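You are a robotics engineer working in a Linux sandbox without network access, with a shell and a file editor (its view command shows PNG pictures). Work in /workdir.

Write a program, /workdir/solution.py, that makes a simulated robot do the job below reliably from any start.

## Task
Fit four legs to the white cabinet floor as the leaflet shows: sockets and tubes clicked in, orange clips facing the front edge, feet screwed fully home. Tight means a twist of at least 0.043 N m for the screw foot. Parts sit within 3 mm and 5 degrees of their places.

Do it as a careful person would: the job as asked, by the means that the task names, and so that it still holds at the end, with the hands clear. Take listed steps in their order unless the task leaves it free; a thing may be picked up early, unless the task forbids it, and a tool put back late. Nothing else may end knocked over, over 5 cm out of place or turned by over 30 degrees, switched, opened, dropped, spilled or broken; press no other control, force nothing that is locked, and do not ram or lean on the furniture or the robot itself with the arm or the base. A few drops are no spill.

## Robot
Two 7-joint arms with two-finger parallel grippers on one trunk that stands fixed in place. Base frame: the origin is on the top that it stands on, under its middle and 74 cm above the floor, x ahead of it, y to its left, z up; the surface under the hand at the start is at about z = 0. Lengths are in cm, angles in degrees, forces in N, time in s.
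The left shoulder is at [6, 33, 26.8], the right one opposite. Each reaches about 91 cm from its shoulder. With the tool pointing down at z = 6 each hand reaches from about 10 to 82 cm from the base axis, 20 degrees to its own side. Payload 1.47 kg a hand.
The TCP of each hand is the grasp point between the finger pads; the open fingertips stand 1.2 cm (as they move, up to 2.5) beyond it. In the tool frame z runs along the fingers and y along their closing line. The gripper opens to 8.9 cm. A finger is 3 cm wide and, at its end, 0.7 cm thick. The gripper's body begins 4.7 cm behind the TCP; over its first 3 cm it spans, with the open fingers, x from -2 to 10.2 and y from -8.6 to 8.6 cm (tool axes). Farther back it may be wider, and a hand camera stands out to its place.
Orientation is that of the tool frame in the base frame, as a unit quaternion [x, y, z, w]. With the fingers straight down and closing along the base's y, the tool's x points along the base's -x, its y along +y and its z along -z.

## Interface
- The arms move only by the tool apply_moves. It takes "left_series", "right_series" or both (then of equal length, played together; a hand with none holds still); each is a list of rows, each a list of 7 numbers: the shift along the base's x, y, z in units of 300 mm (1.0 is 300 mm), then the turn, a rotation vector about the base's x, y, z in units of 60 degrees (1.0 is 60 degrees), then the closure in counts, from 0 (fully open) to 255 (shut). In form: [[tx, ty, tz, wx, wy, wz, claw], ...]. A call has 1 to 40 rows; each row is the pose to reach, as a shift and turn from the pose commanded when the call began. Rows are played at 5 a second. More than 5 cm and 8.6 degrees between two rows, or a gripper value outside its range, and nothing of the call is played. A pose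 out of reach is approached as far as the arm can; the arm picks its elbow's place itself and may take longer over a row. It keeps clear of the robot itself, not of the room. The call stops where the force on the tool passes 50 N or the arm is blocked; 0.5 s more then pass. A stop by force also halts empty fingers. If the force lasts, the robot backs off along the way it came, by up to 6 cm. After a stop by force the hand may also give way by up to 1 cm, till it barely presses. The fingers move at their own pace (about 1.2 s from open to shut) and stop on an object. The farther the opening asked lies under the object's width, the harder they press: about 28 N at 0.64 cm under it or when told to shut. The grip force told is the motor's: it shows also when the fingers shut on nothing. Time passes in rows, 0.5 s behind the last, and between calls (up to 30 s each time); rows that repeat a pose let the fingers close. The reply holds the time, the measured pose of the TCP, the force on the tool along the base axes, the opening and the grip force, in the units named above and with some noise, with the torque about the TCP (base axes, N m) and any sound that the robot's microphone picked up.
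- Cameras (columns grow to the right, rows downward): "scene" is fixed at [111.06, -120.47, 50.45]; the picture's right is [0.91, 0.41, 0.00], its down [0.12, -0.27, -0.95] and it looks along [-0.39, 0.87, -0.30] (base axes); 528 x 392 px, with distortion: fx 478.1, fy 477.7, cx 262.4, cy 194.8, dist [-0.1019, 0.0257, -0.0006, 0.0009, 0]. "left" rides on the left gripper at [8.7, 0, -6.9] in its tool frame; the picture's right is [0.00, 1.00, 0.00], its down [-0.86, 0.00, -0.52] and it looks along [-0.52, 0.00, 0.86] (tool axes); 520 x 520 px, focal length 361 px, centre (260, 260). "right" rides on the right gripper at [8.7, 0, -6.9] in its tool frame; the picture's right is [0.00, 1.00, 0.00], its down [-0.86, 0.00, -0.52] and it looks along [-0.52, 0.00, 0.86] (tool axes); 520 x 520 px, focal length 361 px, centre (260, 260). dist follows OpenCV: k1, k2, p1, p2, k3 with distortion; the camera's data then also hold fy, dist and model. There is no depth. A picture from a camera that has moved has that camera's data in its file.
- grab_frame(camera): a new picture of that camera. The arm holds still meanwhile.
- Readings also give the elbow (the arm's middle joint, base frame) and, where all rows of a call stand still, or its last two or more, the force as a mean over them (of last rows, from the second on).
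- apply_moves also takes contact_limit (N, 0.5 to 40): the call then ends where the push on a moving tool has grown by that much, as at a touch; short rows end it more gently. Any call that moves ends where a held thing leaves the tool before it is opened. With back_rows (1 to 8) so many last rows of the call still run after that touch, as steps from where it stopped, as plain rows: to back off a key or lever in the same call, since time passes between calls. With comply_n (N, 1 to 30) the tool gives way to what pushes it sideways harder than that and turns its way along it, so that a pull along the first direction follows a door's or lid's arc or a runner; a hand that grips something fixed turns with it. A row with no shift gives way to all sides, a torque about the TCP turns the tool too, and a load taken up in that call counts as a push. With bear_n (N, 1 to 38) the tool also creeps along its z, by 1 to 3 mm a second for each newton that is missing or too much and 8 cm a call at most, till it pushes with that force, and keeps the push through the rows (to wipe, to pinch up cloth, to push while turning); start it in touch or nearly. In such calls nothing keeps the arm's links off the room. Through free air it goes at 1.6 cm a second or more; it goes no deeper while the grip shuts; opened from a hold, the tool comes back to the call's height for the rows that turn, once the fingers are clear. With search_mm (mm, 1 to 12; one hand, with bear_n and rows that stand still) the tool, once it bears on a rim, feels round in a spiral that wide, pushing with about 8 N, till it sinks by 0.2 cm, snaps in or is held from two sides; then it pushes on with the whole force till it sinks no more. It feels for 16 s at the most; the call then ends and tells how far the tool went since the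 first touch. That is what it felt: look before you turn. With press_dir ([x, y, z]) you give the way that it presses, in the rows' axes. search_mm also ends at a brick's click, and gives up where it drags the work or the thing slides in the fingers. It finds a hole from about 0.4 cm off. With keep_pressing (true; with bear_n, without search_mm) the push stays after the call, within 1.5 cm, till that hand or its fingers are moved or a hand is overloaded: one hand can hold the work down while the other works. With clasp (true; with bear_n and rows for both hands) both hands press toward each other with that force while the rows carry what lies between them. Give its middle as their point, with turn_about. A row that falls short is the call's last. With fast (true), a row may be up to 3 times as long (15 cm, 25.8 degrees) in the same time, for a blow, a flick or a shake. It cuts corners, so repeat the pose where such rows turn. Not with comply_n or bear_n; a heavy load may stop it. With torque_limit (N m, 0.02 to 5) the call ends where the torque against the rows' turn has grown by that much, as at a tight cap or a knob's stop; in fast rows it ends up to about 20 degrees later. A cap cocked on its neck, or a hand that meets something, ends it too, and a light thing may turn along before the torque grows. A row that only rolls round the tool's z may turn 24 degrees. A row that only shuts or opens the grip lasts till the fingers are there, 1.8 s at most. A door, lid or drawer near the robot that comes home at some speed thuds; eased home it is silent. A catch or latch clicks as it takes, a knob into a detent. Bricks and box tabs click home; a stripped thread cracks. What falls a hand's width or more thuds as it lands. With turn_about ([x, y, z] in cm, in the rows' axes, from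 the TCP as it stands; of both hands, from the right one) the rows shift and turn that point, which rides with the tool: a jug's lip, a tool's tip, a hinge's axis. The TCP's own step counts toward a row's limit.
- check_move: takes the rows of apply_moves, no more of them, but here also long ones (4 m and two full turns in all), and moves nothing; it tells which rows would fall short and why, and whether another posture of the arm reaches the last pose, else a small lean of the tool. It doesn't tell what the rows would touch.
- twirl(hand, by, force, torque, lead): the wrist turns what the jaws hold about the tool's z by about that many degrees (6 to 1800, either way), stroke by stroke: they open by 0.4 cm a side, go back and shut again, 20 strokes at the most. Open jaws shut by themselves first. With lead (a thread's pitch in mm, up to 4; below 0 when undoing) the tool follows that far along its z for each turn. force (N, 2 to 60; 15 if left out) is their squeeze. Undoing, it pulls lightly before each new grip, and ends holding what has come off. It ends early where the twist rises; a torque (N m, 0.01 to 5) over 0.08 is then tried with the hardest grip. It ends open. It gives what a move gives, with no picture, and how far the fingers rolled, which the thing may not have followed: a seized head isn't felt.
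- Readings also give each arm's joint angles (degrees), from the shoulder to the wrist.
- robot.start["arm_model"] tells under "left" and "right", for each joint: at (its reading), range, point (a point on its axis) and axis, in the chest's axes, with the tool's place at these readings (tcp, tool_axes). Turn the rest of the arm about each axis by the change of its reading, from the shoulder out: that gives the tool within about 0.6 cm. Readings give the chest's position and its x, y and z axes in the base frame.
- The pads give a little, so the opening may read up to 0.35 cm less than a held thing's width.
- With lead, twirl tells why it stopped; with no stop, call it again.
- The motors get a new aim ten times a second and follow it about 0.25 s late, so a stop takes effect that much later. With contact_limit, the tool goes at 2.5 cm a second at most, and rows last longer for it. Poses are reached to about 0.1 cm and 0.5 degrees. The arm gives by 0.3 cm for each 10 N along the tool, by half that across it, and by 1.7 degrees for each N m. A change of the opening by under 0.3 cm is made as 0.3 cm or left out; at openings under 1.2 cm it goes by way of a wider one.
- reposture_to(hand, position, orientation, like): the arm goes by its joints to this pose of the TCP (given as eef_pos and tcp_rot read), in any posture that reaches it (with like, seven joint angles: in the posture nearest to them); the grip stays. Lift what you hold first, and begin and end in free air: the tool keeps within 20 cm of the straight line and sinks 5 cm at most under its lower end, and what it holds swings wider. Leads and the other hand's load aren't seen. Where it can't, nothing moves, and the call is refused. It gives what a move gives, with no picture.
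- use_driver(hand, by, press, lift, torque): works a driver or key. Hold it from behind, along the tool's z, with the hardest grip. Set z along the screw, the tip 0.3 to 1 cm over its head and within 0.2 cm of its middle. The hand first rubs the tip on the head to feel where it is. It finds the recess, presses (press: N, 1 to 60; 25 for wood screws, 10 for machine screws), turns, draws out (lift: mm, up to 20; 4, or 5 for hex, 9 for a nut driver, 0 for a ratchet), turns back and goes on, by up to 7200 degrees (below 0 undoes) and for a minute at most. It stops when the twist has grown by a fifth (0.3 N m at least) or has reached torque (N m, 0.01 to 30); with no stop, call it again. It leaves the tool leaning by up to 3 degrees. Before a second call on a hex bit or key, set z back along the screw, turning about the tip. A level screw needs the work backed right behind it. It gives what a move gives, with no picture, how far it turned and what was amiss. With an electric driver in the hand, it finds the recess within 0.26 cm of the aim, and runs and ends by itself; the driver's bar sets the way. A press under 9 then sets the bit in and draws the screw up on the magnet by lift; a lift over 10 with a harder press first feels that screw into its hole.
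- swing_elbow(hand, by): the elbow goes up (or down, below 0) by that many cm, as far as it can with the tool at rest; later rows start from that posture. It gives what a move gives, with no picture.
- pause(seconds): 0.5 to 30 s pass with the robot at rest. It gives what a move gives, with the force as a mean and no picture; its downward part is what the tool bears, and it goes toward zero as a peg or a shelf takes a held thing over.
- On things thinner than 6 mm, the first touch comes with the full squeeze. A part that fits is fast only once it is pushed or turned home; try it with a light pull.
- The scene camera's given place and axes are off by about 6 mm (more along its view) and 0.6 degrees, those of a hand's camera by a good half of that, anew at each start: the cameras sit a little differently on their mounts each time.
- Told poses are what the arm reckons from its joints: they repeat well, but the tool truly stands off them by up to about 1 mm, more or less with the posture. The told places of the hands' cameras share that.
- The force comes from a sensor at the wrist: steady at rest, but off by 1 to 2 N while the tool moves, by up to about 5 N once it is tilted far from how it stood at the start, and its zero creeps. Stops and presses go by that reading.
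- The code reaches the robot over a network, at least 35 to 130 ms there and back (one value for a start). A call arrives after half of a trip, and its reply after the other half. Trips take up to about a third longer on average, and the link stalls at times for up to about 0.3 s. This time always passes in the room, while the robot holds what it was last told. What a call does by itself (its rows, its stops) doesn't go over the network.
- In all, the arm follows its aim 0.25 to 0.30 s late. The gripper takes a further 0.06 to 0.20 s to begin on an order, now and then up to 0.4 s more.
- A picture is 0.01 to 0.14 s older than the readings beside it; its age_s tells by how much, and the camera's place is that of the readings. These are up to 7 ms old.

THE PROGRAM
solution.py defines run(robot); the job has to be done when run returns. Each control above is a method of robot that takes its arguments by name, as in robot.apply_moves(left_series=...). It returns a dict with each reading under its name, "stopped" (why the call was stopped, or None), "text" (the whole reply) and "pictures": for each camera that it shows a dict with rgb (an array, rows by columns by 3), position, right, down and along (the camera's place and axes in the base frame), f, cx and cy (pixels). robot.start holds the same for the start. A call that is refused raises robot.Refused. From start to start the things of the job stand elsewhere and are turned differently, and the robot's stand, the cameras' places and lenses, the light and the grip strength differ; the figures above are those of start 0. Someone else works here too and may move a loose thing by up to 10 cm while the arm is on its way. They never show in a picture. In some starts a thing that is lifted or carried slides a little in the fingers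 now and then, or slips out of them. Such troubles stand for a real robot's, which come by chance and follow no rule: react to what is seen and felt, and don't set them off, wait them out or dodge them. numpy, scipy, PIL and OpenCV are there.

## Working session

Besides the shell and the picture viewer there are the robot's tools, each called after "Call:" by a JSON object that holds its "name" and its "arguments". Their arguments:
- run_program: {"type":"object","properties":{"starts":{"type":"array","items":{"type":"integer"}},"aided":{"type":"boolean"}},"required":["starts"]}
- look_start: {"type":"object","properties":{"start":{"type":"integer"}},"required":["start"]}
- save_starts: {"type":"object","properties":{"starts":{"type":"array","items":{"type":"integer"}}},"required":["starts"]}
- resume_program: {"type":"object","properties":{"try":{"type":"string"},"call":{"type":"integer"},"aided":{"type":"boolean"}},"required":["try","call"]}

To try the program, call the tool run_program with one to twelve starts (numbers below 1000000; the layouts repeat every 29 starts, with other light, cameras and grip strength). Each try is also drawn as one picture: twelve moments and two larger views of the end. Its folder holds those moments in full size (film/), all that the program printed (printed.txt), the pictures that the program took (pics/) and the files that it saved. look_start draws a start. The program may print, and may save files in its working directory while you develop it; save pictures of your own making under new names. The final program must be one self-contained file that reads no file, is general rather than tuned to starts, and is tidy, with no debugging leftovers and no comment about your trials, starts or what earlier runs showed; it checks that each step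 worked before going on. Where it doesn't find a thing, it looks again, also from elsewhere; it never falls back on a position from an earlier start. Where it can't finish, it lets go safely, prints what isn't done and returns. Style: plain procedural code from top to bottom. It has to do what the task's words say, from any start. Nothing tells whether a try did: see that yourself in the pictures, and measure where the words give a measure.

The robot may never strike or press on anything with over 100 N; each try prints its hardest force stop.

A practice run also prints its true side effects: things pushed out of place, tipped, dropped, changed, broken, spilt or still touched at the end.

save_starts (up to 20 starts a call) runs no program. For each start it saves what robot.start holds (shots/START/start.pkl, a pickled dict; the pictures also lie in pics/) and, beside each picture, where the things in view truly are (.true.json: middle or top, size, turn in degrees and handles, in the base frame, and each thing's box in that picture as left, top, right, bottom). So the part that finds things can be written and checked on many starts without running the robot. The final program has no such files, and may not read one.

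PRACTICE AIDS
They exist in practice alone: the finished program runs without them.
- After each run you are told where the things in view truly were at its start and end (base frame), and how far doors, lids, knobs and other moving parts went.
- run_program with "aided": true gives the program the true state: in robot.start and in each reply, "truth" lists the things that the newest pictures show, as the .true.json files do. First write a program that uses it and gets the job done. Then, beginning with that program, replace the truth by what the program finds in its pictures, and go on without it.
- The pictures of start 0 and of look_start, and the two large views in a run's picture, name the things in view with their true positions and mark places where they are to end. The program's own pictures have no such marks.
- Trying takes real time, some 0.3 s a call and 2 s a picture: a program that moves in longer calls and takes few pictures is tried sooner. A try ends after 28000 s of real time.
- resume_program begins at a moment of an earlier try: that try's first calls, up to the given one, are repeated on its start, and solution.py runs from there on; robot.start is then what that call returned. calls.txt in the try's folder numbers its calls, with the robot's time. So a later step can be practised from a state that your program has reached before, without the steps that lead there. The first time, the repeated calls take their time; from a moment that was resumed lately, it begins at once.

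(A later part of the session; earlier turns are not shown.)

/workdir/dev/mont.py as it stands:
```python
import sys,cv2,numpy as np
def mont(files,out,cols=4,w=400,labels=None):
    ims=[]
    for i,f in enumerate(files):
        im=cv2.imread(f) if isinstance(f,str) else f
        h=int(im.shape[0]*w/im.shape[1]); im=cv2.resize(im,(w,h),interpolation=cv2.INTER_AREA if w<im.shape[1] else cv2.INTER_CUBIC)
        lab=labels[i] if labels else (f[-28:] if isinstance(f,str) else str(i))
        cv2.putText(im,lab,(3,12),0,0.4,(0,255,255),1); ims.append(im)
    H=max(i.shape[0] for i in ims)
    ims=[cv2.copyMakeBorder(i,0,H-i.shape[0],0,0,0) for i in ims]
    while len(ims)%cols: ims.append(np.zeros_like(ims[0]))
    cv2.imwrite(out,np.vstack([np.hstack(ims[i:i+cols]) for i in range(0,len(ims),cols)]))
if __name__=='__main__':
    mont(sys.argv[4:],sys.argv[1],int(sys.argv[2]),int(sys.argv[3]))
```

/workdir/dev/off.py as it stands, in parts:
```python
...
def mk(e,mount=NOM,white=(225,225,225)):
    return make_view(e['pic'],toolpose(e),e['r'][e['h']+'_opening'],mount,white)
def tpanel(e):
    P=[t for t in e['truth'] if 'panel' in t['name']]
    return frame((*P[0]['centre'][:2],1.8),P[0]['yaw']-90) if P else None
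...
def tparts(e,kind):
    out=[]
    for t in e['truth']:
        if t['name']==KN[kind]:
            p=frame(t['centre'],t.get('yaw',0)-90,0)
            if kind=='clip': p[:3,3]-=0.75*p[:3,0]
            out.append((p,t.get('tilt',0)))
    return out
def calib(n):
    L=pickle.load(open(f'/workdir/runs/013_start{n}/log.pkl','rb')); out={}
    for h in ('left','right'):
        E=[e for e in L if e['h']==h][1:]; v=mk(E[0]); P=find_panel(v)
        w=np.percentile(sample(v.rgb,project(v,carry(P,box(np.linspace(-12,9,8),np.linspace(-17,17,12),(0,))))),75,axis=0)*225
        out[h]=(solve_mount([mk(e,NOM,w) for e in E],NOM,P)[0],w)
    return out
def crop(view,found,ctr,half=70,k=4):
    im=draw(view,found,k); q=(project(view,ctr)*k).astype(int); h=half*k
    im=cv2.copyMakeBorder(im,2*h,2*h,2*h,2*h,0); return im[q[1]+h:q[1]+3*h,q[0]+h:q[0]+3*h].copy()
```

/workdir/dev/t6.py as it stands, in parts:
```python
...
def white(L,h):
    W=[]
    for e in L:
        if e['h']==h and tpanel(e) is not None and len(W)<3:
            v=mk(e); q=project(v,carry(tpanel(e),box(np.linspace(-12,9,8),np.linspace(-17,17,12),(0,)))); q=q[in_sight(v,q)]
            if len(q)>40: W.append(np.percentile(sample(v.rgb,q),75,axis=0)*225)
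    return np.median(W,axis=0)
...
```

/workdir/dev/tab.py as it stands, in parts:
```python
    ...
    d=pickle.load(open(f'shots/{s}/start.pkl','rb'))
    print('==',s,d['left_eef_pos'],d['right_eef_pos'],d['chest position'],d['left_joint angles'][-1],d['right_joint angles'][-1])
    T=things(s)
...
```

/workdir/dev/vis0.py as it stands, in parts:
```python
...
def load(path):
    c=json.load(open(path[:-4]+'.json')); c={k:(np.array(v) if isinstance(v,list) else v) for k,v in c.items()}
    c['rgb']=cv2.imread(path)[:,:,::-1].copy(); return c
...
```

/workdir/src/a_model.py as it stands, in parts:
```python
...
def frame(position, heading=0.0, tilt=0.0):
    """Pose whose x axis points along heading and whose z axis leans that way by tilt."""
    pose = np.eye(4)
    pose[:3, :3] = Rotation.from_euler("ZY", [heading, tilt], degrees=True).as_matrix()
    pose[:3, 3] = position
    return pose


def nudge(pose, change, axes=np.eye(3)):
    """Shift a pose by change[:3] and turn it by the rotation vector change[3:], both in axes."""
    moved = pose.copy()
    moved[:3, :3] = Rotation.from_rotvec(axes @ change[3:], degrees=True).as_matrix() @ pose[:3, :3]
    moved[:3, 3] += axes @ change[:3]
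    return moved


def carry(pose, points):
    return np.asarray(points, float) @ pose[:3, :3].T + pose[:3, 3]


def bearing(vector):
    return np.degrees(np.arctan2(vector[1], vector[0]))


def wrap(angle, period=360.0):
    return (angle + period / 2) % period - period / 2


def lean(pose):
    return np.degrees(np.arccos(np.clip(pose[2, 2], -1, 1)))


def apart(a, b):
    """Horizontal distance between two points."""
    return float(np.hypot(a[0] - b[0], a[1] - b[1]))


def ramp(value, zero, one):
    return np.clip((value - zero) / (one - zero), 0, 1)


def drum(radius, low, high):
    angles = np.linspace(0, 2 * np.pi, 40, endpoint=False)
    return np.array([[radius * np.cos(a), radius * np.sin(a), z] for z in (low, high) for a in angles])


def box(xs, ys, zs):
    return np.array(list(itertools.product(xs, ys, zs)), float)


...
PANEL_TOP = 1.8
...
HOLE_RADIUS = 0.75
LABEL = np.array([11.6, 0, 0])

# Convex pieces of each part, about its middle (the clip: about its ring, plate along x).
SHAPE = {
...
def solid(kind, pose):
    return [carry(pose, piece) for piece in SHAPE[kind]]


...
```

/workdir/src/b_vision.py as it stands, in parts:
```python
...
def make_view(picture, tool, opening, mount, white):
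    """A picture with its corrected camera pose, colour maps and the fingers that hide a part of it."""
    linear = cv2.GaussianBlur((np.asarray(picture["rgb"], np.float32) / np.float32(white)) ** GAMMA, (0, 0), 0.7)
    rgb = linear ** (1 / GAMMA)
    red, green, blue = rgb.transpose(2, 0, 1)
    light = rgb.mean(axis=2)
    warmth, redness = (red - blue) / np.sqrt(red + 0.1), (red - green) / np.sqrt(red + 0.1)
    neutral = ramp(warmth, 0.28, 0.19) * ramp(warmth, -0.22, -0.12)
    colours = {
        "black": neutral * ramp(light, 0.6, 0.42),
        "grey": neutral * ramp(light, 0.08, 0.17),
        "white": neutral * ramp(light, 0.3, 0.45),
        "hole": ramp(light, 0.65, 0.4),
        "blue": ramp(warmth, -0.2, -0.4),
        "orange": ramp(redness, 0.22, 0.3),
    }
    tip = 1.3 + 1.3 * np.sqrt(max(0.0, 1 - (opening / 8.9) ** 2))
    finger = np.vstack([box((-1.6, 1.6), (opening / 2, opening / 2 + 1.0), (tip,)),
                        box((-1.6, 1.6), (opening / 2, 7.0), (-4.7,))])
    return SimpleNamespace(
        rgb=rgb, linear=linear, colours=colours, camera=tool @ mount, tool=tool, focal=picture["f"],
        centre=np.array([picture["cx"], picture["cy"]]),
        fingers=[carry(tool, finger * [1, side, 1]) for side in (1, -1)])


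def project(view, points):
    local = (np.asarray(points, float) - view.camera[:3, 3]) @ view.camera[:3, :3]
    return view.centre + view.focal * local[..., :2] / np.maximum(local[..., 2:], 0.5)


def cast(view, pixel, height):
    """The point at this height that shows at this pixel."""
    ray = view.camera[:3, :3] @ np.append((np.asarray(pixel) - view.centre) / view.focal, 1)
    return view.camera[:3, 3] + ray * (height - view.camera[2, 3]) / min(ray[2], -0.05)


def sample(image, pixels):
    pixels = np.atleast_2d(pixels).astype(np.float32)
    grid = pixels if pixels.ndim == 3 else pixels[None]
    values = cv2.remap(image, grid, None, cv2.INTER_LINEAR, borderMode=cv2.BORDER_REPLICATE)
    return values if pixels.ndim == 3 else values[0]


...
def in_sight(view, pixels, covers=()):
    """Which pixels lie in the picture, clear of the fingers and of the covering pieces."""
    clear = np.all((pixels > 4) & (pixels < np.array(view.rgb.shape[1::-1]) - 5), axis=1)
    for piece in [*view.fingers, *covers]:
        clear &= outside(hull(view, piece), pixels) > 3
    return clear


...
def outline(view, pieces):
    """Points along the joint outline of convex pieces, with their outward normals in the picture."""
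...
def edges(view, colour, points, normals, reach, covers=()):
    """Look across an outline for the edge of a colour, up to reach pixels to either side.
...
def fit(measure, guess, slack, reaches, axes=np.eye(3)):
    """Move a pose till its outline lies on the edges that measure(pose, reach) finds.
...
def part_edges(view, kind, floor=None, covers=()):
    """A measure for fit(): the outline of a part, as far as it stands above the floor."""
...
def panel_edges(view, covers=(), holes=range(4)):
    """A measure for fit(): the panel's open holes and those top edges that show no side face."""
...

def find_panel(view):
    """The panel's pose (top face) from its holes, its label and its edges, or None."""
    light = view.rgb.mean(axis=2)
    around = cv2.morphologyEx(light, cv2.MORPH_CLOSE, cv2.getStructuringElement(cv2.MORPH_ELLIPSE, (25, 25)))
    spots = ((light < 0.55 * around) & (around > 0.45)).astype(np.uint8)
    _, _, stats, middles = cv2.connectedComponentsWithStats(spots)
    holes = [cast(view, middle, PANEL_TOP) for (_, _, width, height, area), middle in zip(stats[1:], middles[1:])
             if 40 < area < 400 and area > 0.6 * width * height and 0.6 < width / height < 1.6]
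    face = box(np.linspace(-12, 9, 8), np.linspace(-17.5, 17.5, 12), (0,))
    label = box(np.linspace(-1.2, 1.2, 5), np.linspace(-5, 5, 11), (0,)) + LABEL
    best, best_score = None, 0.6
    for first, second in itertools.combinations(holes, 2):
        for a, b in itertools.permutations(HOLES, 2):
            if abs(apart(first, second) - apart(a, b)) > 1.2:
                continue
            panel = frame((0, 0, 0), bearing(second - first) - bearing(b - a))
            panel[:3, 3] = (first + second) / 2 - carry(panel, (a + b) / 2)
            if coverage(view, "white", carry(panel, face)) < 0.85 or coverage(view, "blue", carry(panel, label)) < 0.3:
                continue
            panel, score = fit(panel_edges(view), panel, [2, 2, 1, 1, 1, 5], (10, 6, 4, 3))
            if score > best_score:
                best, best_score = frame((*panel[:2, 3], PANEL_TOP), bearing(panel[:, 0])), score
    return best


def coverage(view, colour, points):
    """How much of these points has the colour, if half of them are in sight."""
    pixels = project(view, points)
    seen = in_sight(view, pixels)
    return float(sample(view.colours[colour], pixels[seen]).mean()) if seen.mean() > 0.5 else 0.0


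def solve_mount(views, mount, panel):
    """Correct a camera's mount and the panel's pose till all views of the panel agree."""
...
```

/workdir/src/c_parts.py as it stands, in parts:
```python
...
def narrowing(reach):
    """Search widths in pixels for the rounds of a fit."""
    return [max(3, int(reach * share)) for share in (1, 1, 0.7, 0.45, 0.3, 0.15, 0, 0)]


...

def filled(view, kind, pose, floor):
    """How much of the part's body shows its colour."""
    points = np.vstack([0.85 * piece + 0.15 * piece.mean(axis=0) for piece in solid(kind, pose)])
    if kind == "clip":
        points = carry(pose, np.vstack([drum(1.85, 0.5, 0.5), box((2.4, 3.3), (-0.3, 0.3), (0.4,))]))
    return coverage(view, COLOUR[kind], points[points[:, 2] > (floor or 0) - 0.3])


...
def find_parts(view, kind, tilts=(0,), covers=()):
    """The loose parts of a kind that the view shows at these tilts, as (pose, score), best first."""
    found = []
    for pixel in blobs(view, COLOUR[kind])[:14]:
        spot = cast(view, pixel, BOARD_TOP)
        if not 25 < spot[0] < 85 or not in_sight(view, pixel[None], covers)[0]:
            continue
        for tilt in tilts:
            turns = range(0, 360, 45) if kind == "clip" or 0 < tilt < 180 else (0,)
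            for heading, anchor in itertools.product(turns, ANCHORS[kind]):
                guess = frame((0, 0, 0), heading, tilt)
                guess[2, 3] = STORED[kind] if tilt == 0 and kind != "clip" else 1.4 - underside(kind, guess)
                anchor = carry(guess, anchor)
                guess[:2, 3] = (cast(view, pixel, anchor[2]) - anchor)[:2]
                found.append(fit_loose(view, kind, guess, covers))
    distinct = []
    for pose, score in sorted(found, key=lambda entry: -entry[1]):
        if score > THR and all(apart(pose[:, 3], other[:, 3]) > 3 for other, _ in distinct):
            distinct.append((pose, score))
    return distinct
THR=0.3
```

```bash
cd /workdir; python3 - <<'E'
s=open('src/b_vision.py').read()
old=s[s.index('def find_panel(view):'):s.index('def coverage(')]
new='''def find_panel(view, covers=(), holes=range(4)):
    """The pose of the panel's top face, from its blue label and its edges, or None."""
    blue = cv2.morphologyEx((view.colours["blue"] > 0.5).astype(np.uint8), cv2.MORPH_CLOSE, np.ones((7, 7)))
    face = box(np.linspace(-12, 9, 8), np.linspace(-17.5, 17.5, 12), (0,))
    best, best_score = None, 0.65
    for border in cv2.findContours(blue, cv2.RETR_EXTERNAL, cv2.CHAIN_APPROX_SIMPLE)[0]:
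        corners = np.float32([cast(view, pixel, PANEL_TOP)[:2] for pixel in border[:, 0]])
        middle, size, angle = cv2.minAreaRect(corners)
        if not (6 < max(size) < 13 and 1.5 < min(size) < 4.5):
            continue
        for turn, side in itertools.product((0, 180), (0, 1, -1)):
            guess = frame((*middle, PANEL_TOP), angle + turn + 90 * (size[0] > size[1]))
            guess[:3, 3] = carry(guess, [0, side * (LABEL_LENGTH - max(size)) / 2, 0] - LABEL)
            if coverage(view, "white", carry(guess, face), covers) > 0.8:
                panel, score = fit(panel_edges(view, covers, holes), guess, [2, 2, 0, 0, 0, 5], (16, 12, 8, 5, 3, 3))
                if score > best_score:
                    best, best_score = panel, score
    return best


'''
s=s.replace(old,new)
s=s.replace('def coverage(view, colour, points):','def coverage(view, colour, points, covers=()):').replace('''    seen = in_sight(view, pixels)
    return float(sample''','''    seen = in_sight(view, pixels, covers)
    return float(sample''')
open('src/b_vision.py','w').write(s)
s=open('src/a_model.py').read()
s=s.replace('LABEL = np.array([11.6, 0, 0])\n','LABEL = np.array([11.6, 0, 0])\nLABEL_LENGTH = 11.0\n')
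open('src/a_model.py','w').write(s)
s=open('src/c_parts.py').read()
s=s.replace('score > THR and','score > 0.55 and').replace('THR=0.3\n','')
s+='''

def fit_held(view, kind, expected, covers):
    """Where a held part sits, as its pose in the tool's frame, or None.  It may have slid or turned."""
    measure = part_edges(view, kind, None, covers)
    axes = view.tool[:3, :3]
    slack = np.array([0.5, 0.1, 0.5, 0.5, 3, 10 if kind == "clip" else 0])
    best, best_score = None, 0.4
    for along, down, tilt in itertools.product((0, 1, -1), (0, 1), (0, 15, -15)):
        guess = nudge(view.tool @ expected, np.array([along, 0, down, 0, tilt, 0]), axes)
        pose, score = fit(measure, guess, slack, narrowing(16), axes)
        score *= filled(view, kind, pose, None, 0.3)
        if score > best_score + 0.03:
            best, best_score = pose, score
    return None if best is None else np.linalg.inv(view.tool) @ best
'''
s=s.replace('def filled(view, kind, pose, floor):','def filled(view, kind, pose, floor, least=0.5):').replace('> (floor or 0) - 0.3])','> (floor or 0) - 0.3], least=least)')
open('src/c_parts.py','w').write(s)
s=open('src/b_vision.py').read()
s=s.replace('def coverage(view, colour, points, covers=()):','def coverage(view, colour, points, covers=(), least=0.5):').replace('seen.mean() > 0.5','seen.mean() > least').replace('if half of them are in sight','if the least share of them is in sight')
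open('src/b_vision.py','w').write(s)
E
cat > dev/t9.py <<'E'
exec(open('/workdir/dev/off.py').read())
for f in sorted(glob.glob('runs/013*/log.pkl')):
    L=pickle.load(open(f,'rb'))
    for e in (L[1],L[9]):
        P=find_panel(mk(e)); T=tpanel(e); print(None if P is None else np.r_[P[:2,3]-T[:2,3],wrap(bearing(P[:,0])-bearing(T[:,0]))],end=' ')
print()
GZ={'socket':2.2,'tube':3.3,'clip':2.1,'foot':2.9}
FL=np.diag([1.,-1,-1,1]); import collections; D=collections.defaultdict(list); t0=time.time()
for n in (8,11,13,15):
    C=calib(n)
    for e in pickle.load(open(f'runs/012_start{n}/log.pkl','rb')):
        if not e['tag'].startswith('place'): continue
        kind=e['tag'][6:]; v=mk(e,*C[e['h']]); T,t=min(tparts(e,kind),key=lambda p:np.linalg.norm(p[0][:3,3]-v.tool[:3,3]))
        ex=FL.copy(); ex[2,3]=GZ[kind]
        cov=[c for k in ('socket','tube') for p,_ in tparts(e,k) if np.linalg.norm(p[:3,3]-T[:3,3])>1 for c in solid(k,p)]
        H=fit_held(v,kind,ex,[] if kind in('clip','foot') else cov)
        if H is None: print('none',n,kind); continue
        Tl=np.linalg.inv(v.tool)@T
        D[kind].append(np.r_[H[:3,3]-Tl[:3,3],np.degrees(np.arcsin(H[0,2])),wrap(bearing((v.tool@H)[:,0])-bearing(T[:,0]))*(kind=='clip'),Tl[:3,3]])
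for k in D: d=np.array(D[k]); print(k,len(d),d.mean(0),d.std(0),np.abs(d[:,:5]).max(0))
print(time.time()-t0)
E
python3 dev/t9.py
```

```text
None [ 0.18 -0.05  0.76] [ 0.15 -0.32  0.34] [-0.45 -0.02  0.05] None [ 0.22 -0.79 -0.19] None [-0.02  0.07 -0.65] [0.06 0.02 0.06] [0.17 0.41 0.3 ] [-0.11  0.17  0.39] [0.3  0.12 0.3 ] Traceback (most recent call last):
  File "/workdir/dev/t9.py", line 10, in <module>
    C=calib(n)
  File "<string>", line 36, in calib
  File "/workdir/src/a_model.py", line 33, in carry
    return np.asarray(points, float) @ pose[:3, :3].T + pose[:3, 3]
                                       ~~~~^^^^^^^^
TypeError: 'NoneType' object is not subscriptable
```

```bash
cd /workdir; cat > dev/t8.py <<'E'
exec(open('/workdir/dev/off.py').read())
for n in (11,15,23):
    L=pickle.load(open(f'runs/013_start{n}/log.pkl','rb')); e=L[1]; view=mk(e); T=tpanel(e)
    blue = cv2.morphologyEx((view.colours["blue"] > 0.5).astype(np.uint8), cv2.MORPH_CLOSE, np.ones((7, 7)))
    for border in cv2.findContours(blue, cv2.RETR_EXTERNAL, cv2.CHAIN_APPROX_SIMPLE)[0]:
        r=cv2.minAreaRect(np.float32([cast(view, pixel, PANEL_TOP)[:2] for pixel in border[:, 0]]))
        if max(r[1])>4: print(n,r,carry(np.linalg.inv(T),[*r[0],1.8]),bearing(T[:,0]))
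E
python3 dev/t8.py
```

```text
11 ((28.025087356567383, -37.780818939208984), (9.374197959899902, 4.685176372528076), 7.687045574188232) [-22.29 -31.38   0.  ] -2.0
11 ((63.119625091552734, -7.282376289367676), (10.772578239440918, 2.8789234161376953), 88.04288482666016) [11.72  0.33  0.  ] -2.0
15 ((26.96816635131836, -38.361473083496094), (10.66247844696045, 4.332294464111328), 8.038247108459473) [27.32 30.63  0.  ] -178.0
15 ((41.85155487060547, -7.208190441131592), (2.787904739379883, 10.640851020812988), 1.120660662651062) [11.36  0.01  0.  ] -178.0
23 ((27.370037078857422, -38.47166442871094), (9.717411041259766, 4.743169784545898), 8.007210731506348) [30.72 26.    0.  ] -174.0
23 ((43.804443359375, -10.917009353637695), (2.857807159423828, 10.694292068481445), 6.1083984375) [11.49  0.32  0.  ] -174.0
```

```bash
cd /workdir; python3 - <<'E'
s=open('src/b_vision.py').read()
s=s.replace('guess, [2, 2, 0, 0, 0, 5], (16, 12, 8, 5, 3, 3))','guess, [2, 2, 1, 1, 1, 5], (16, 12, 8, 5, 3, 3))').replace('best, best_score = panel, score','best, best_score = frame((*panel[:2, 3], PANEL_TOP), bearing(panel[:, 0])), score')
open('src/b_vision.py','w').write(s)
E
python3 dev/t9.py
```

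```text
[0.3  0.26 0.25] [ 0.17 -0.03  0.73] [ 0.12 -0.3   0.31] [-0.42  0.07  0.01] [-0.06  0.   -0.08] [ 0.22 -0.72 -0.21] [-0.14 -0.37 -0.02] [-0.03  0.05 -0.64] [0.1  0.01 0.07] [0.08 0.36 0.36] [-0.12  0.18  0.38] [0.28 0.12 0.28] 
none 11 foot
socket 16 [-0.01  0.01  0.02 -0.18  0.   -0.01 -0.01  2.21] [0.06 0.05 0.04 0.2  0.   0.06 0.05 0.06] [0.12 0.12 0.09 0.57 0.  ]
tube 16 [-0.03  0.01  0.05  0.34  0.    0.02 -0.01  3.4 ] [0.05 0.06 0.04 0.34 0.   0.05 0.05 0.15] [0.15 0.12 0.14 0.85 0.  ]
clip 7 [-0.07  0.02  0.06  0.85  0.44  0.   -0.02  2.14] [0.04 0.08 0.05 0.2  0.29 0.06 0.07 0.07] [0.14 0.17 0.1  1.16 0.75]
foot 15 [-0.    0.01  0.01  0.02  0.    0.02 -0.01  2.96] [0.05 0.05 0.03 0.24 0.   0.05 0.04 0.05] [0.09 0.1  0.07 0.48 0.  ]
17.27573871612549
```

```bash
cd /workdir; cat > dev/t8.py <<'E'
exec(open('/workdir/dev/off.py').read())
FL=np.diag([1.,-1,-1,1]); ims=[]
for n in (11,8,15):
  C=calib(n)
  for e in pickle.load(open(f'runs/012_start{n}/log.pkl','rb')):
    if e['tag']!='place foot': continue
    v=mk(e,*C[e['h']]); ex=FL.copy(); ex[2,3]=2.9; m=part_edges(v,'foot')
    P,s=fit(m,v.tool@ex,[.5,.1,.5,.5,3,0],narrowing(16),v.tool[:3,:3]); print(n,'%.2f %.2f'%(s,filled(v,'foot',P,None,.3)),(np.linalg.inv(v.tool)@P)[:3,3])
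    if n==11: ims.append(crop(v,[m(P,3)],P[:3,3],110,3))
mont(ims,'pics/m1.png',4,390)
E
python3 dev/t8.py
```

```text
11 0.64 0.63 [-0.07  0.02  2.98]
11 0.87 0.98 [0.12 0.01 2.9 ]
11 0.89 0.96 [ 0.   -0.03  2.99]
11 0.85 0.82 [ 0.04 -0.02  2.93]
8 0.88 0.99 [0.03 0.01 3.  ]
8 0.89 1.00 [-0.    0.01  2.94]
8 0.89 0.98 [ 0.02 -0.    3.04]
8 0.97 0.98 [ 0.01 -0.    3.01]
15 0.81 0.90 [-0.02 -0.    3.04]
15 0.78 0.91 [-0.03 -0.02  3.03]
15 0.84 0.96 [0.08 0.01 2.94]
15 0.78 0.96 [ 0.05 -0.    2.95]
```

View /workdir/pics/m1.png

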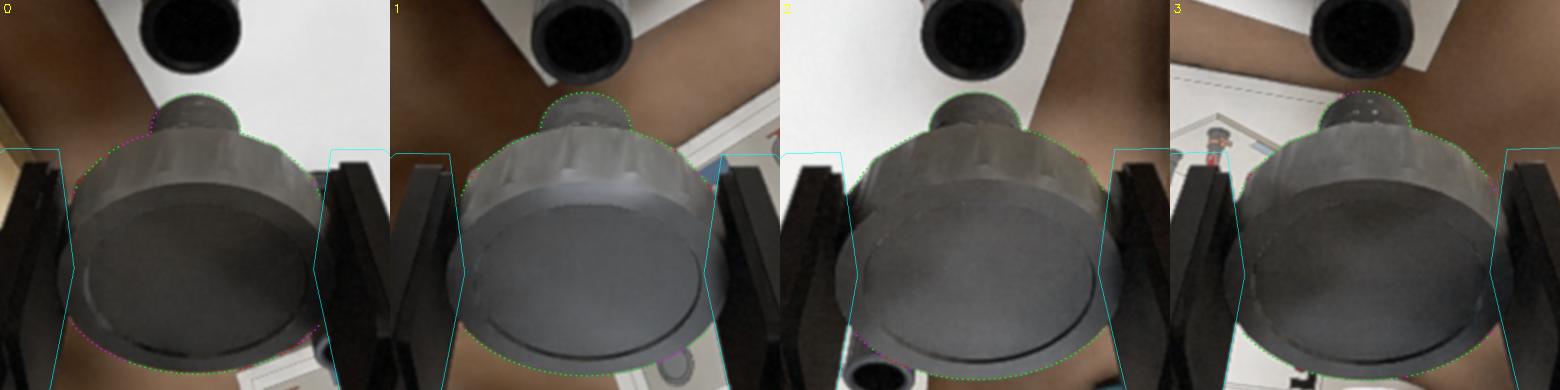

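```bash
cd /workdir; python3 - <<'E'
s=open('src/c_parts.py').read()
old=s[s.index('def fit_held('):]
s=s.replace(old,'''def fit_held(view, kind, expected, covers):
    """Where a held part sits, as its pose in the tool's frame, or None.  It may have slid or turned."""
    measure = part_edges(view, kind, None, covers)
    axes = view.tool[:3, :3]
    spin = 10 if kind == "clip" else 0
    best, best_score = None, 0.4
    for tilt, tilt_slack in ((0, 0), (0, 4), (15, 6), (-15, 6), (35, 6), (-35, 6)):
        for along, down in itertools.product((0, 1, -1), (0, 1)):
            guess = nudge(view.tool @ expected, np.array([along, 0, down, 0, tilt, 0]), axes)
            pose, score = fit(measure, guess, [0.5, 0.1, 0.5, 0, tilt_slack, spin], narrowing(16), axes)
            if score > best_score + 0.04:
                best, best_score = pose, score
        if tilt_slack and best_score > 0.75:
            break
    return None if best is None else np.linalg.inv(view.tool) @ best
''')
s=s.replace('def filled(view, kind, pose, floor, least=0.5):','def filled(view, kind, pose, floor):').replace(', least=least)',')')
open('src/c_parts.py','w').write(s)
s=open('src/b_vision.py').read()
s=s.replace(', covers=(), least=0.5):',', covers=()):').replace('seen.mean() > least','seen.mean() > 0.5').replace('if the least share of them is in sight','if half of them are in sight').replace('ramp(light, 0.08, 0.17)','ramp(light, 0.06, 0.13)')
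open('src/b_vision.py','w').write(s)
E
cat > src/d_motion.py <<'E'


# ---------------------------------------------------------------- moving the hands

HANDS = ("left", "right")
SIDE = {"left": 1, "right": -1}
FULL_OPENING = 8.9
TRAVEL = 21.0           # TCP height at which a held part clears everything in the work area
TWIST = 122.0           # how far the wrist is rolled to either side of its middle for a stroke
REACH = 69.2            # farthest a leg may stand from the shoulder


class Setback(Exception):
    """A step did not work out; its text says how."""


def tool_frame(position, heading, tilt=0.0):
    """Tool pose with the camera towards heading and the fingers swung that way from straight down by tilt."""
    return frame(position, heading, -tilt) @ np.diag([1.0, -1, -1, 1])


def tool_pose(job, hand):
    pose = np.eye(4)
    pose[:3, :3] = Rotation.from_quat(job.reading[hand + "_tcp_rot"]).as_matrix()
    pose[:3, 3] = job.reading[hand + "_eef_pos"]
    return pose


def opening(job, hand):
    return job.reading[hand + "_opening"]


def outward(job, hand, point):
    """The heading at which the wrist is in the middle of its roll, with the TCP over this point."""
    return bearing(point[:2] - job.shoulder[hand][:2])


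def tool_heading(pose):
    return bearing(pose[:, 1]) + 90


def twist(job, hand, pose):
    return wrap(tool_heading(pose) - outward(job, hand, pose[:, 3]))


def present_twist(job, hand):
    joint = SIDE[hand] * job.reading[hand + "_joint angles"][6]
    return joint + wrap(twist(job, hand, tool_pose(job, hand)) - joint)


def row(job, hand, shift=(0, 0, 0), turn=(0, 0, 0)):
    closure = float(np.clip(255 * (1 - job.width[hand] / FULL_OPENING), 0, 255))
    return [float(v) / 30 for v in shift] + [float(v) / 60 for v in turn] + [closure]


def play(job, hand, rows, **options):
    reply = job.robot.apply_moves(**{hand + "_series": rows}, **options)
    job.reading.update(reply)
    if "left the tool" in (reply["stopped"] or ""):
        raise Setback("the part slipped out of the fingers")
    return reply


def grip(job, hand, width):
    job.width[hand] = width
    play(job, hand, [row(job, hand)])
    return opening(job, hand)


def path(job, hand, goal, step):
    """Poses from the present one to the goal, on a straight line, with the wrist kept inside its roll."""
    start = tool_pose(job, hand)
    turn = (twist(job, hand, goal) + outward(job, hand, goal[:, 3])
            - present_twist(job, hand) - outward(job, hand, start[:, 3]))
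    turned = nudge(start, np.array([0, 0, 0, 0, 0, turn]))
    swing = Rotation.from_matrix(turned[:3, :3].T @ goal[:3, :3]).as_rotvec(degrees=True)
    shift = goal[:3, 3] - start[:3, 3]
    count = int(max(np.linalg.norm(shift) / step, (abs(turn) + np.linalg.norm(swing)) / 8)) + 1
    return [nudge(start @ nudge(np.eye(4), share * np.r_[0, 0, 0, swing]), share * np.r_[shift, 0, 0, turn])
            for share in np.arange(1, count + 1) / count]


def rows_to(job, hand, poses):
    now = tool_pose(job, hand)
    return [row(job, hand, pose[:3, 3] - now[:3, 3],
                Rotation.from_matrix(pose[:3, :3] @ now[:3, :3].T).as_rotvec(degrees=True)) for pose in poses]


def move(job, hand, goal, guard=None):
    """Take the tool to a pose.  With a guard (N) it goes slowly, and gives False if it touches something."""
    poses = path(job, hand, goal, 1.0 if guard else 3.5)
    for first in range(0, len(poses), 20):
        options = {"contact_limit": guard} if guard else {}
        stopped = play(job, hand, rows_to(job, hand, poses[first:first + 20]), **options)["stopped"]
        if stopped and guard:
            return False
        if stopped:
            raise Setback(f"the {hand} arm was stopped: {stopped}")
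    if np.linalg.norm(tool_pose(job, hand)[:3, 3] - goal[:3, 3]) > 1.0:
        raise Setback(f"the {hand} arm fell short of its aim")
    return True


def settle(job, hand, goal):
    """Work off what the last move left of the way to the goal."""
    for _ in range(3):
        if apart(tool_pose(job, hand)[:, 3], goal[:, 3]) < 0.04:
            break
        move(job, hand, goal)


def lifted(pose, by):
    return nudge(pose, np.array([0, 0, by, 0, 0, 0]))


def rise(job, hand, height=TRAVEL):
    """Go straight up; near the end of its reach the arm draws in on the last part of the way."""
    pose = tool_pose(job, hand)
    if pose[2, 3] > height - 0.5:
        return
    if apart(pose[:, 3], job.shoulder[hand]) > REACH - 2 and height > 19:
        pose = lifted(pose, max(0.0, 19 - pose[2, 3]))
        move(job, hand, pose)
        pose[:2, 3] += 0.06 * (job.shoulder[hand] - pose[:3, 3])[:2]
    move(job, hand, lifted(pose, height - pose[2, 3]))


def travel(job, hand, goal):
    """Go to a pose from above, after the other hand has made room."""
    if job.working != hand:
        park(job, job.working)
        job.working = hand
    if apart(tool_pose(job, hand)[:, 3], goal[:, 3]) > 4 or abs(twist(job, hand, goal) - present_twist(job, hand)) > 20:
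        rise(job, hand)
        move(job, hand, lifted(goal, max(0.0, TRAVEL - goal[2, 3])))
    if np.linalg.norm(tool_pose(job, hand)[:3, 3] - goal[:3, 3]) > 0.2:
        move(job, hand, goal)


def park(job, hand):
    place = job.shoulder[hand] * [1, 1, 0] + [34, 10 * SIDE[hand], 30]
    rise(job, hand, 25)
    move(job, hand, tool_frame(place, outward(job, hand, place)))


def bear(job, hand, force, rows=8):
    """Push along the fingers with this force, giving way to the sides."""
    return play(job, hand, [row(job, hand)] * rows, bear_n=force, comply_n=1)


def look(job, hand):
    picture = job.robot.grab_frame(camera=hand)["pictures"][hand]
    tool = tool_pose(job, hand)
    if hand not in job.mount:
        told = np.eye(4)
        told[:3] = np.column_stack([picture[key] for key in ("right", "down", "along", "position")])
        job.mount[hand] = np.linalg.inv(tool) @ told
    return make_view(picture, tool, opening(job, hand), job.mount[hand], job.white[hand])
E
cat > src/e_job.py <<'E'


# ---------------------------------------------------------------- keeping track of the work

def place_of(job, leg, kind):
    """The pose that a part has when it is fitted to this leg."""
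    return frame((*carry(job.panel, HOLES[leg])[:2], HOME[kind]), bearing(job.panel[:, 0]))


def built(job, legs=range(4), kinds=SHAPE):
    """The convex pieces of what is fitted so far."""
    return [piece for leg in legs for kind in job.fitted[leg] if kind in kinds
            for piece in solid(kind, place_of(job, leg, kind))]


def open_holes(job):
    return [leg for leg in range(4) if not job.fitted[leg]]


def overview(job, hand, x, y):
    """A picture from high above this point of the table."""
    job.width[hand] = FULL_OPENING
    travel(job, hand, tool_frame((x - 5, y, 36), 0, 20))
    return look(job, hand)


def locate_panel(job, hand):
    """Find the panel from above.  Gives the view that showed it."""
    for x, y in ((55, -8), (60, 2), (60, -18), (48, -8), (50, 12), (50, -28)):
        if abs(y - job.shoulder[hand][1]) < 55:
            view = overview(job, hand, x, y)
            panel = find_panel(view, (), open_holes(job))
            if panel is not None:
                job.panel = panel
                return view
    raise Setback("the cabinet floor was not found")


def calibrate(job, hand):
    """Learn the camera's white and its true place on the hand from views of the panel."""
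    views = [locate_panel(job, hand)]
    face = project(views[0], carry(job.panel, box(np.linspace(-12, 9, 8), np.linspace(-17, 17, 12), (0,))))
    job.white[hand] = job.white[hand] * np.percentile(sample(views[0].rgb, face[in_sight(views[0], face)]), 75, axis=0)
    corner = min(carry(job.panel, 0.7 * HOLES), key=lambda point: apart(point, job.shoulder[hand]))
    for height, roll in ((24, 0), (24, -110), (12, -110), (12, 0), (12, 110), (24, 110)):
        goal = tool_frame((*corner[:2], height), outward(job, hand, corner) + roll)
        move(job, hand, goal)
        views.append(look(job, hand))
    mount, panel, score = solve_mount(views, job.mount[hand], job.panel)
    if score < 0.8:
        raise Setback(f"the {hand} camera's views of the cabinet floor do not agree")
    job.mount[hand], job.panel = mount, panel


def share_legs(job):
    """Give each hand one front and one back leg, so that the longest reach is as short as it can be."""
    shares = [front + back for front in itertools.permutations(HANDS) for back in itertools.permutations(HANDS)]
    job.hand_for = min(shares, key=lambda hands: sorted(
        (-np.inf, *(apart(place_of(job, leg, "tube")[:, 3], job.shoulder[hands[leg]]) for leg in range(4))))[::-1])


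def see_leg(job, view, leg, covers=()):
    """Bring the panel's pose up to date from a close view of a leg.  Gives the leg's axis as (x, y)."""
    before = job.panel
    rim = panel_edges(view, [*covers, *built(job)], open_holes(job))
    body = built(job, [leg], ("socket", "tube"))
    hiding = [*covers, *built(job, [leg], ("clip", "foot"))]

    def measure_leg(panel, reach):
        if not body:
            return edges(view, "hole", *outline(view, [carry(panel, drum(HOLE_RADIUS, 0, 0) + HOLES[leg])]), reach, covers)
        return edges(view, "black", *outline(view, [carry(panel @ np.linalg.inv(before), piece) for piece in body]),
                     reach, hiding)

    def measure_all(panel, reach):
        return tuple(np.concatenate(pair) for pair in zip(rim(panel, reach), measure_leg(panel, reach)))

    panel, score = max((fit(measure_all, before, [2, 2, 0, 0, 0, 4], narrowing(reach)) for reach in (10, 40)),
                       key=lambda result: result[1])
    local, local_score = fit(measure_leg, panel, [0.2, 0.2, 0, 0, 0, 0], (4, 3, 3))
    if score < 0.6 or local_score < 0.5:
        job.lost = True
        raise Setback("the leg's place is not where it was")
    job.panel = panel
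    return carry(local, HOLES[leg])[:2]


# ---------------------------------------------------------------- taking a part

GRIP_HEIGHT = {"socket": 2.2, "tube": 3.3, "clip": 2.1, "foot": 2.9}        # TCP above the part's middle
GRIP_WIDTH = {"socket": 4.08, "tube": 3.2, "clip": 4.08, "foot": 5.08}
CLEARANCE = 2.1         # by how much the fingers are opened beyond that


def loose_parts(job, hand, view, kind, tilts=(0,)):
    legs = carry(job.panel, HOLES)
    return [pose for pose, _ in find_parts(view, kind, tilts, built(job))
            if apart(pose[:, 3], job.shoulder[hand]) < REACH + 1
            and all(apart(pose[:, 3], legs[leg]) > 3 for leg in range(4) if job.fitted[leg])]


def search(job, hand, kind):
    """Look over the hand's side of the table for a loose part.  Gives its pose, or None."""
    beside = job.shoulder[hand][1]
    for x, y in ((55, beside - 8), (55, beside - 25 * SIDE[hand] - 8), (45, beside - 8), (64, beside - 8)):
        parts = loose_parts(job, hand, overview(job, hand, x, y), kind)
        if parts:
            return min(parts, key=lambda pose: apart(pose[:, 3], job.shoulder[hand]))
    return None


def grasp_for(job, hand, kind, part, leg):
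    """The tool pose that takes an upright part.  A clip is taken across its ring, clear of its plate."""
    point = part[:3, 3] + [0, 0, GRIP_HEIGHT[kind]]
    if kind != "clip":
        return tool_frame(point, outward(job, hand, point))
    place = lifted(place_of(job, leg, kind), GRIP_HEIGHT[kind])
    turn = min((0, 180), key=lambda turn: max(
        abs(twist(job, hand, tool_frame(pose[:3, 3], bearing(pose[:, 0]) + turn))) for pose in (part, place)))
    return tool_frame(point, bearing(part[:, 0]) + turn)


def take(job, hand, kind, part, leg):
    """Grip an upright part, looking again on the way down.  Gives its pose in the tool's frame."""
    job.width[hand] = GRIP_WIDTH[kind] + CLEARANCE
    heights = [8.0, 3.4]
    for _ in range(8):
        grasp = grasp_for(job, hand, kind, part, leg)
        travel(job, hand, lifted(grasp, heights[0]))
        seen = loose_parts(job, hand, look(job, hand), kind)
        nearest = min(seen, key=lambda pose: apart(pose[:, 3], part[:, 3]), default=None)
        if nearest is None:
            raise Setback(f"the {kind} is no longer where it was")
        heights = [8.0, 3.4] if apart(nearest[:, 3], part[:, 3]) > 1.5 else heights[1:]
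        part = nearest
        if not heights:
            break
    grasp = grasp_for(job, hand, kind, part, leg)
    move(job, hand, lifted(grasp, 3.4))
    if not move(job, hand, grasp, guard=7):
        raise Setback(f"a finger met something beside the {kind}")
    if abs(grip(job, hand, 0) - GRIP_WIDTH[kind]) > 0.3:
        raise Setback(f"the fingers did not close on the {kind}")
    held = np.linalg.inv(grasp) @ frame(part[:3, 3], bearing(part[:, 0]))
    rise(job, hand)
    return held


# ---------------------------------------------------------------- fitting a part

ENTRY = {"socket": 4.0, "tube": 9.3, "clip": 11.6, "foot": 13.3}    # height of its middle where it first touches
RESTING = {"socket": 3.7, "tube": 6.7, "clip": 5.7, "foot": 11.0}   # the same once it has slid in
LOOKOUT = {"socket": 9.3, "tube": 14.7, "clip": 18.2, "foot": 16.1}  # the same for a clear view of the place


def aim(job, hand, kind, held, axis, height):
    """The tool pose that holds the part upright over an axis, with its middle at a height."""
    heading = bearing(job.panel[:, 0]) + CLIP_LEAD if kind == "clip" else 0.0
    goal = frame((*axis, height), heading) @ np.linalg.inv(held)
    if kind != "clip":
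        goal = frame((*axis, height), outward(job, hand, axis) - tool_heading(goal)) @ np.linalg.inv(held)
    return goal


def insert(job, hand, kind, held, leg):
    """Line the held part up with its place by sight and let it slide in.  Gives its pose in the tool's frame."""
    for _ in range(3):
        lookout = aim(job, hand, kind, held, place_of(job, leg, kind)[:2, 3], LOOKOUT[kind])
        travel(job, hand, nudge(lookout, np.array([-2.5, 0, 0, 0, 0, 0]), lookout[:3, :3]))
        if abs(opening(job, hand) - GRIP_WIDTH[kind]) > 0.5:
            raise Setback(f"the {kind} is no longer held properly")
        view = look(job, hand)
        seen = fit_held(view, kind, held, built(job) if COLOUR[kind] == "black" else ())
        held = held if seen is None else seen
        axis = see_leg(job, view, leg, solid(kind, view.tool @ held))
        above = aim(job, hand, kind, held, axis, ENTRY[kind] + 0.4)
        move(job, hand, lifted(above, 1.6))
        if move(job, hand, above, guard=7):
            settle(job, hand, above)
            if slide_in(job, hand, kind, held):
                return held
        move(job, hand, lifted(tool_pose(job, hand), 3))
    raise Setback(f"the {kind} would not go in")


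def slide_in(job, hand, kind, held):
    """Lower the part with a light push and click it home if it is of that sort.  Gives whether it went in."""
    height = np.inf
    for _ in range(5):
        bear(job, hand, 5, 30 if kind == "clip" else 14)
        before, height = height, (tool_pose(job, hand) @ held)[2, 3]
        if height < RESTING[kind] + 0.2 or height > before - 0.1:
            break
    if height > RESTING[kind] + 0.5:
        return False
    if kind in ("socket", "tube"):
        return any("snap" in bear(job, hand, force)["text"] for force in (12, 18, 22, 25, 28))
    return True


def let_go(job, hand, kind):
    grip(job, hand, GRIP_WIDTH[kind] + CLEARANCE)


def draw_panel_near(job, hand):
    """With a clicked-in socket as the handle, draw its corner of the panel into the hand's reach."""
    start = tool_pose(job, hand)
    way = (job.shoulder[hand] - start[:3, 3]) * [1, 1, 0]
    shift = way * min(4.0, np.linalg.norm(way) - REACH + 0.7) / np.linalg.norm(way)
    bear(job, hand, 2)
    move(job, hand, nudge(tool_pose(job, hand), np.r_[shift, 0, 0, 0]), guard=15)
    job.lost = True


# ---------------------------------------------------------------- clips and feet

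CLIP_LEAD = 1.0         # tightening the foot can only turn a clip clockwise, so it is set this far the other way


def clip_error(job, hand, leg):
    """Look at a fitted clip.  Gives the leg's axis and by how much the clip is turned from the front."""
    place = place_of(job, leg, "clip")
    middle = outward(job, hand, place[:, 3])
    heading = middle + np.clip(wrap(bearing(place[:, 0]) - middle), -TWIST, TWIST)
    travel(job, hand, tool_frame((*place[:2, 3], 17.5), heading))
    view = look(job, hand)
    axis = see_leg(job, view, leg)
    return axis, clip_turn(job, view, leg, axis)


def clip_turn(job, view, leg, axis):
    tube = [np.maximum(piece, [-np.inf, -np.inf, HOME["clip"] + 0.7]) for piece in built(job, [leg], ("tube", "foot"))]
    front = bearing(job.panel[:, 0])
    measure = part_edges(view, "clip", None, tube)
    pose, score = max((fit(measure, frame((*axis, HOME["clip"]), front + turn), [0.1, 0.1, 0.3, 0, 0, 20], narrowing(12))
                       for turn in range(-60, 61, 20)), key=lambda result: result[1])
    if score < 0.5 or abs(pose[2, 3] - HOME["clip"]) > 0.5:
        raise Setback("the clip is not seen resting on its socket")
    return wrap(bearing(pose[:, 0]) - front)


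def face_clip(job, hand, leg, aim_at, tolerance):
    """Turn a fitted clip to the front, if need be, by closing the fingers on the ends of its plate."""
    for _ in range(6):
        axis, error = clip_error(job, hand, leg)
        if abs(error - aim_at) < tolerance:
            return
        heading = bearing(job.panel[:, 0]) + error + np.clip(aim_at - error, -15, 15)
        point = carry(frame((*axis, HOME["clip"] + 2.4), heading), [4.5, 0, 0])
        grasp = min((tool_frame(point, heading + turn) for turn in (0, 180)),
                    key=lambda pose: abs(twist(job, hand, pose)))
        job.width[hand] = 7.0
        travel(job, hand, lifted(grasp, 8))
        if move(job, hand, grasp, guard=7):
            settle(job, hand, grasp)
            grip(job, hand, 4.05)
            grip(job, hand, 7.0)
        move(job, hand, lifted(grasp, 9))
    raise Setback("a clip does not face the front")


def screw_home(job, hand, leg):
    pass


# ---------------------------------------------------------------- the job

def fit_part(job, kind, leg):
    hand = job.hand_for[leg]
    for _ in range(5):
        try:
            if job.lost:
                locate_panel(job, hand)
                job.lost = False
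            part = search(job, hand, kind)
            if part is None:
                raise Setback(f"no loose {kind} was found")
            insert(job, hand, kind, take(job, hand, kind, part, leg), leg)
            if kind == "socket" and apart(tool_pose(job, hand)[:, 3], job.shoulder[hand]) > REACH:
                draw_panel_near(job, hand)
            let_go(job, hand, kind)
            job.fitted[leg].append(kind)
            return
        except Setback as setback:
            print(f"Setback: {setback}.")
            grip(job, hand, FULL_OPENING)
            rise(job, hand)
    raise Setback(f"the {kind} could not be fitted")


def assemble(job):
    for hand in HANDS:
        park(job, hand)
    for hand in HANDS:
        calibrate(job, hand)
    share_legs(job)
    for kind in SHAPE:
        legs = FRONT_LEGS if kind == "clip" else range(4)
        for leg in sorted(legs, key=lambda leg: job.hand_for[leg] != job.working):
            fit_part(job, kind, leg)
            if kind == "clip":
                face_clip(job, job.hand_for[leg], leg, CLIP_LEAD, 2.0)
            if kind == "foot":
                screw_home(job, job.hand_for[leg], leg)


def run(robot):
    chest = np.array(robot.start["chest position"])
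    job = SimpleNamespace(
        robot=robot, reading=dict(robot.start), working=HANDS[0], width=dict.fromkeys(HANDS, FULL_OPENING),
        shoulder={hand: chest + robot.start["arm_model"][hand]["point"][0] for hand in HANDS},
        mount={}, white={hand: np.full(3, 225.0) for hand in HANDS},
        panel=None, lost=False, hand_for=None, fitted=[[] for _ in HOLES])
    try:
        assemble(job)
        print("All four legs are fitted.")
    except Setback as setback:
        print(f"Stopped: {setback}.")
    park(job, job.working)
E
cat > dev/shim.py <<'E'


# ======== practice layer ========
import pickle as _pk, time as _time, traceback as _tb
_LOG=[]; _F=open('dbg.txt','w'); _ST={'truth':[],'job':None,'n':0}
np.set_printoptions(precision=2,suppress=True,linewidth=200)
def _say(*a):
    j=_ST['job']; print('%4d %6.1f'%(_ST['n'],j.reading['clock'] if j else 0),*a,file=_F,flush=True)
class _Proxy:
    def __init__(s,r): s._r=r; s.start=r.start; s.Refused=r.Refused
    def __getattr__(s,name):
        def call(**kw):
            out=getattr(s._r,name)(**kw); _ST['n']+=1
            if out.get('truth') is not None and name=='grab_frame':
                T=out['truth']; _ST['truth']=T['things'] if isinstance(T,dict) else T
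            if name=='grab_frame':
                j=_ST['job']; h=kw['camera']
                _LOG.append(dict(tag=' '.join(f.name for f in _tb.extract_stack()[-5:-2]),n=_ST['n'],h=h,pic=dict(out['pictures'][h]),truth=_ST['truth'],
                    r={k:v for k,v in j.reading.items() if k.startswith(h)},mount=j.mount.get(h),white=j.white[h],panel=j.panel,fitted=[list(f) for f in j.fitted]))
            elif name=='apply_moves':
                h='left' if 'left_series' in kw else 'right'; o={k:v for k,v in kw.items() if 'series' not in k}
                ex=[l for l in out['text'].split('\n') if not l.startswith(('left_','right_','chest','clock')) and 'joints allow' not in l and l]
                if 'bear_n' in o or 'torque_limit' in o or out['stopped'] or ex:
                    _say('     .',h[0],len(kw[h+'_series']),o,out[h+'_eef_pos'],'F',out[h+'_wrist_force'],'M',out[h+'_moment'],'o',out[h+'_opening'],'q7',out[h+'_joint angles'][6],out['stopped'] or '',ex if not out['stopped'] else '')
            return out
        return call
_KN={'socket':'leg socket','tube':'leg tube','clip':'toe kick clip','foot':'screw foot'}
def _true(kind,p):
    c=[]
    for t in _ST['truth']:
        if t['name']==_KN[kind]:
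            q=np.array(t['centre'])-(0.75*frame((0,0,0),t['yaw']-90)[:3,0]*(1 if t.get('tilt',0)<90 else 1) if kind=='clip' else 0)
            c.append((np.linalg.norm(q[:len(p)]-p),q,t))
    return min(c,key=lambda x:x[0])[1:] if c else (np.full(3,np.nan),{})
def _tpanel():
    return next((t for t in _ST['truth'] if 'panel' in t['name']),None)
def _wrap(name,after):
    if name not in globals(): return
    f=globals()[name]
    def g(*a,**k):
        try: out=f(*a,**k)
        except Setback as e:
            _say('!!',name,e); raise
        after(out,*a,**k); return out
    globals()[name]=g
def _a_held(out,view,kind,*a):
    if out is None: _say('!! held none',kind); return
    P=view.tool@out; q,t=_true(kind,P[:3,3])
    _say('  held',kind,out[:3,3],'lean %.1f'%lean(P),'err',view.tool[:3,:3].T@(P[:3,3]-q),'true tilt',t.get('tilt'),'dyaw %.1f'%wrap(bearing(P[:,0])-t.get('yaw',0)+90) if kind=='clip' else '')
def _a_leg(out,job,view,leg,*a):
    t=_tpanel(); e=''
    if t: e=('panel err',job.panel[:2,3]-t['centre'][:2],'%.1f'%wrap(bearing(job.panel[:,0])-t['yaw']+90),t['centre'],t['yaw'])
    _say('  leg',leg,out,'local',out-carry(job.panel,HOLES[leg])[:2],'err',(out-_true('socket',out)[0][:2]) if job.fitted[leg] else '',*e)
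def _a_parts(out,view,kind,*a):
    _say('  found',kind,'z%.0f'%view.tool[2,3],[(str(p[:3,3]),round(lean(p)),round(bearing(p[:,0])),round(s,2),str(p[:3,3]-_true(kind,p[:3,3])[0])) for p,s in out])
def _a_clip(out,job,view,leg,axis):
    q,t=_true('clip',axis); p=_tpanel()
    _say('  clip turn %.1f'%out,'true',wrap(t['yaw']-p['yaw']) if t and p else None,q)
_wrap('fit_held',_a_held); _wrap('see_leg',_a_leg); _wrap('find_parts',_a_parts); _wrap('clip_turn',_a_clip)
_wrap('solve_mount',lambda out,*a:_say('mount',out[0][:3,3],'score %.2f'%out[2]))
_wrap('share_legs',lambda out,job:_say('share',job.hand_for,[round(apart(place_of(job,l,'tube')[:,3],job.shoulder[job.hand_for[l]]),1) for l in range(4)]))
for _n in ('take','insert','fit_part','face_clip','screw_home','draw_panel_near','stand_up','search'):
    _wrap(_n,(lambda n:lambda out,job,*a,**k:_say('ok',n,[x for x in a if isinstance(x,(str,int))]))(_n))
_assemble=assemble
def assemble(job):
    _ST['job']=job; _assemble(job)
_run=run
def run(robot):
    try: _run(_Proxy(robot))
    finally: _pk.dump(_LOG,open('log.pkl','wb'))
E
cat > dev/build.sh <<'E'
#!/bin/sh
cd /workdir; cat src/*.py > /tmp/pure.py; if [ "$1" = pure ]; then cp /tmp/pure.py solution.py; else cat /tmp/pure.py dev/shim.py $1 > solution.py; fi; python3 -m py_compile solution.py && wc -l solution.py
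E
chmod +x dev/build.sh; dev/build.sh; python3 dev/t9.py | tail -5
```

```text
964 solution.py
socket 16 [-0.01  0.01  0.02 -0.    0.   -0.01 -0.01  2.21] [0.06 0.05 0.04 0.   0.   0.06 0.05 0.06] [0.12 0.12 0.09 0.   0.  ]
tube 16 [-0.04  0.01  0.07  0.    0.    0.02 -0.01  3.4 ] [0.04 0.06 0.04 0.   0.   0.05 0.05 0.15] [0.13 0.12 0.14 0.   0.  ]
clip 7 [-0.04  0.02  0.03  0.16  0.4   0.   -0.02  2.14] [0.05 0.08 0.06 0.4  0.31 0.06 0.07 0.07] [0.1  0.17 0.1  1.14 0.76]
foot 16 [-0.    0.01  0.02  0.    0.    0.01 -0.01  2.96] [0.04 0.05 0.03 0.   0.   0.06 0.04 0.05] [0.1  0.1  0.09 0.   0.  ]
13.3243887424469
```

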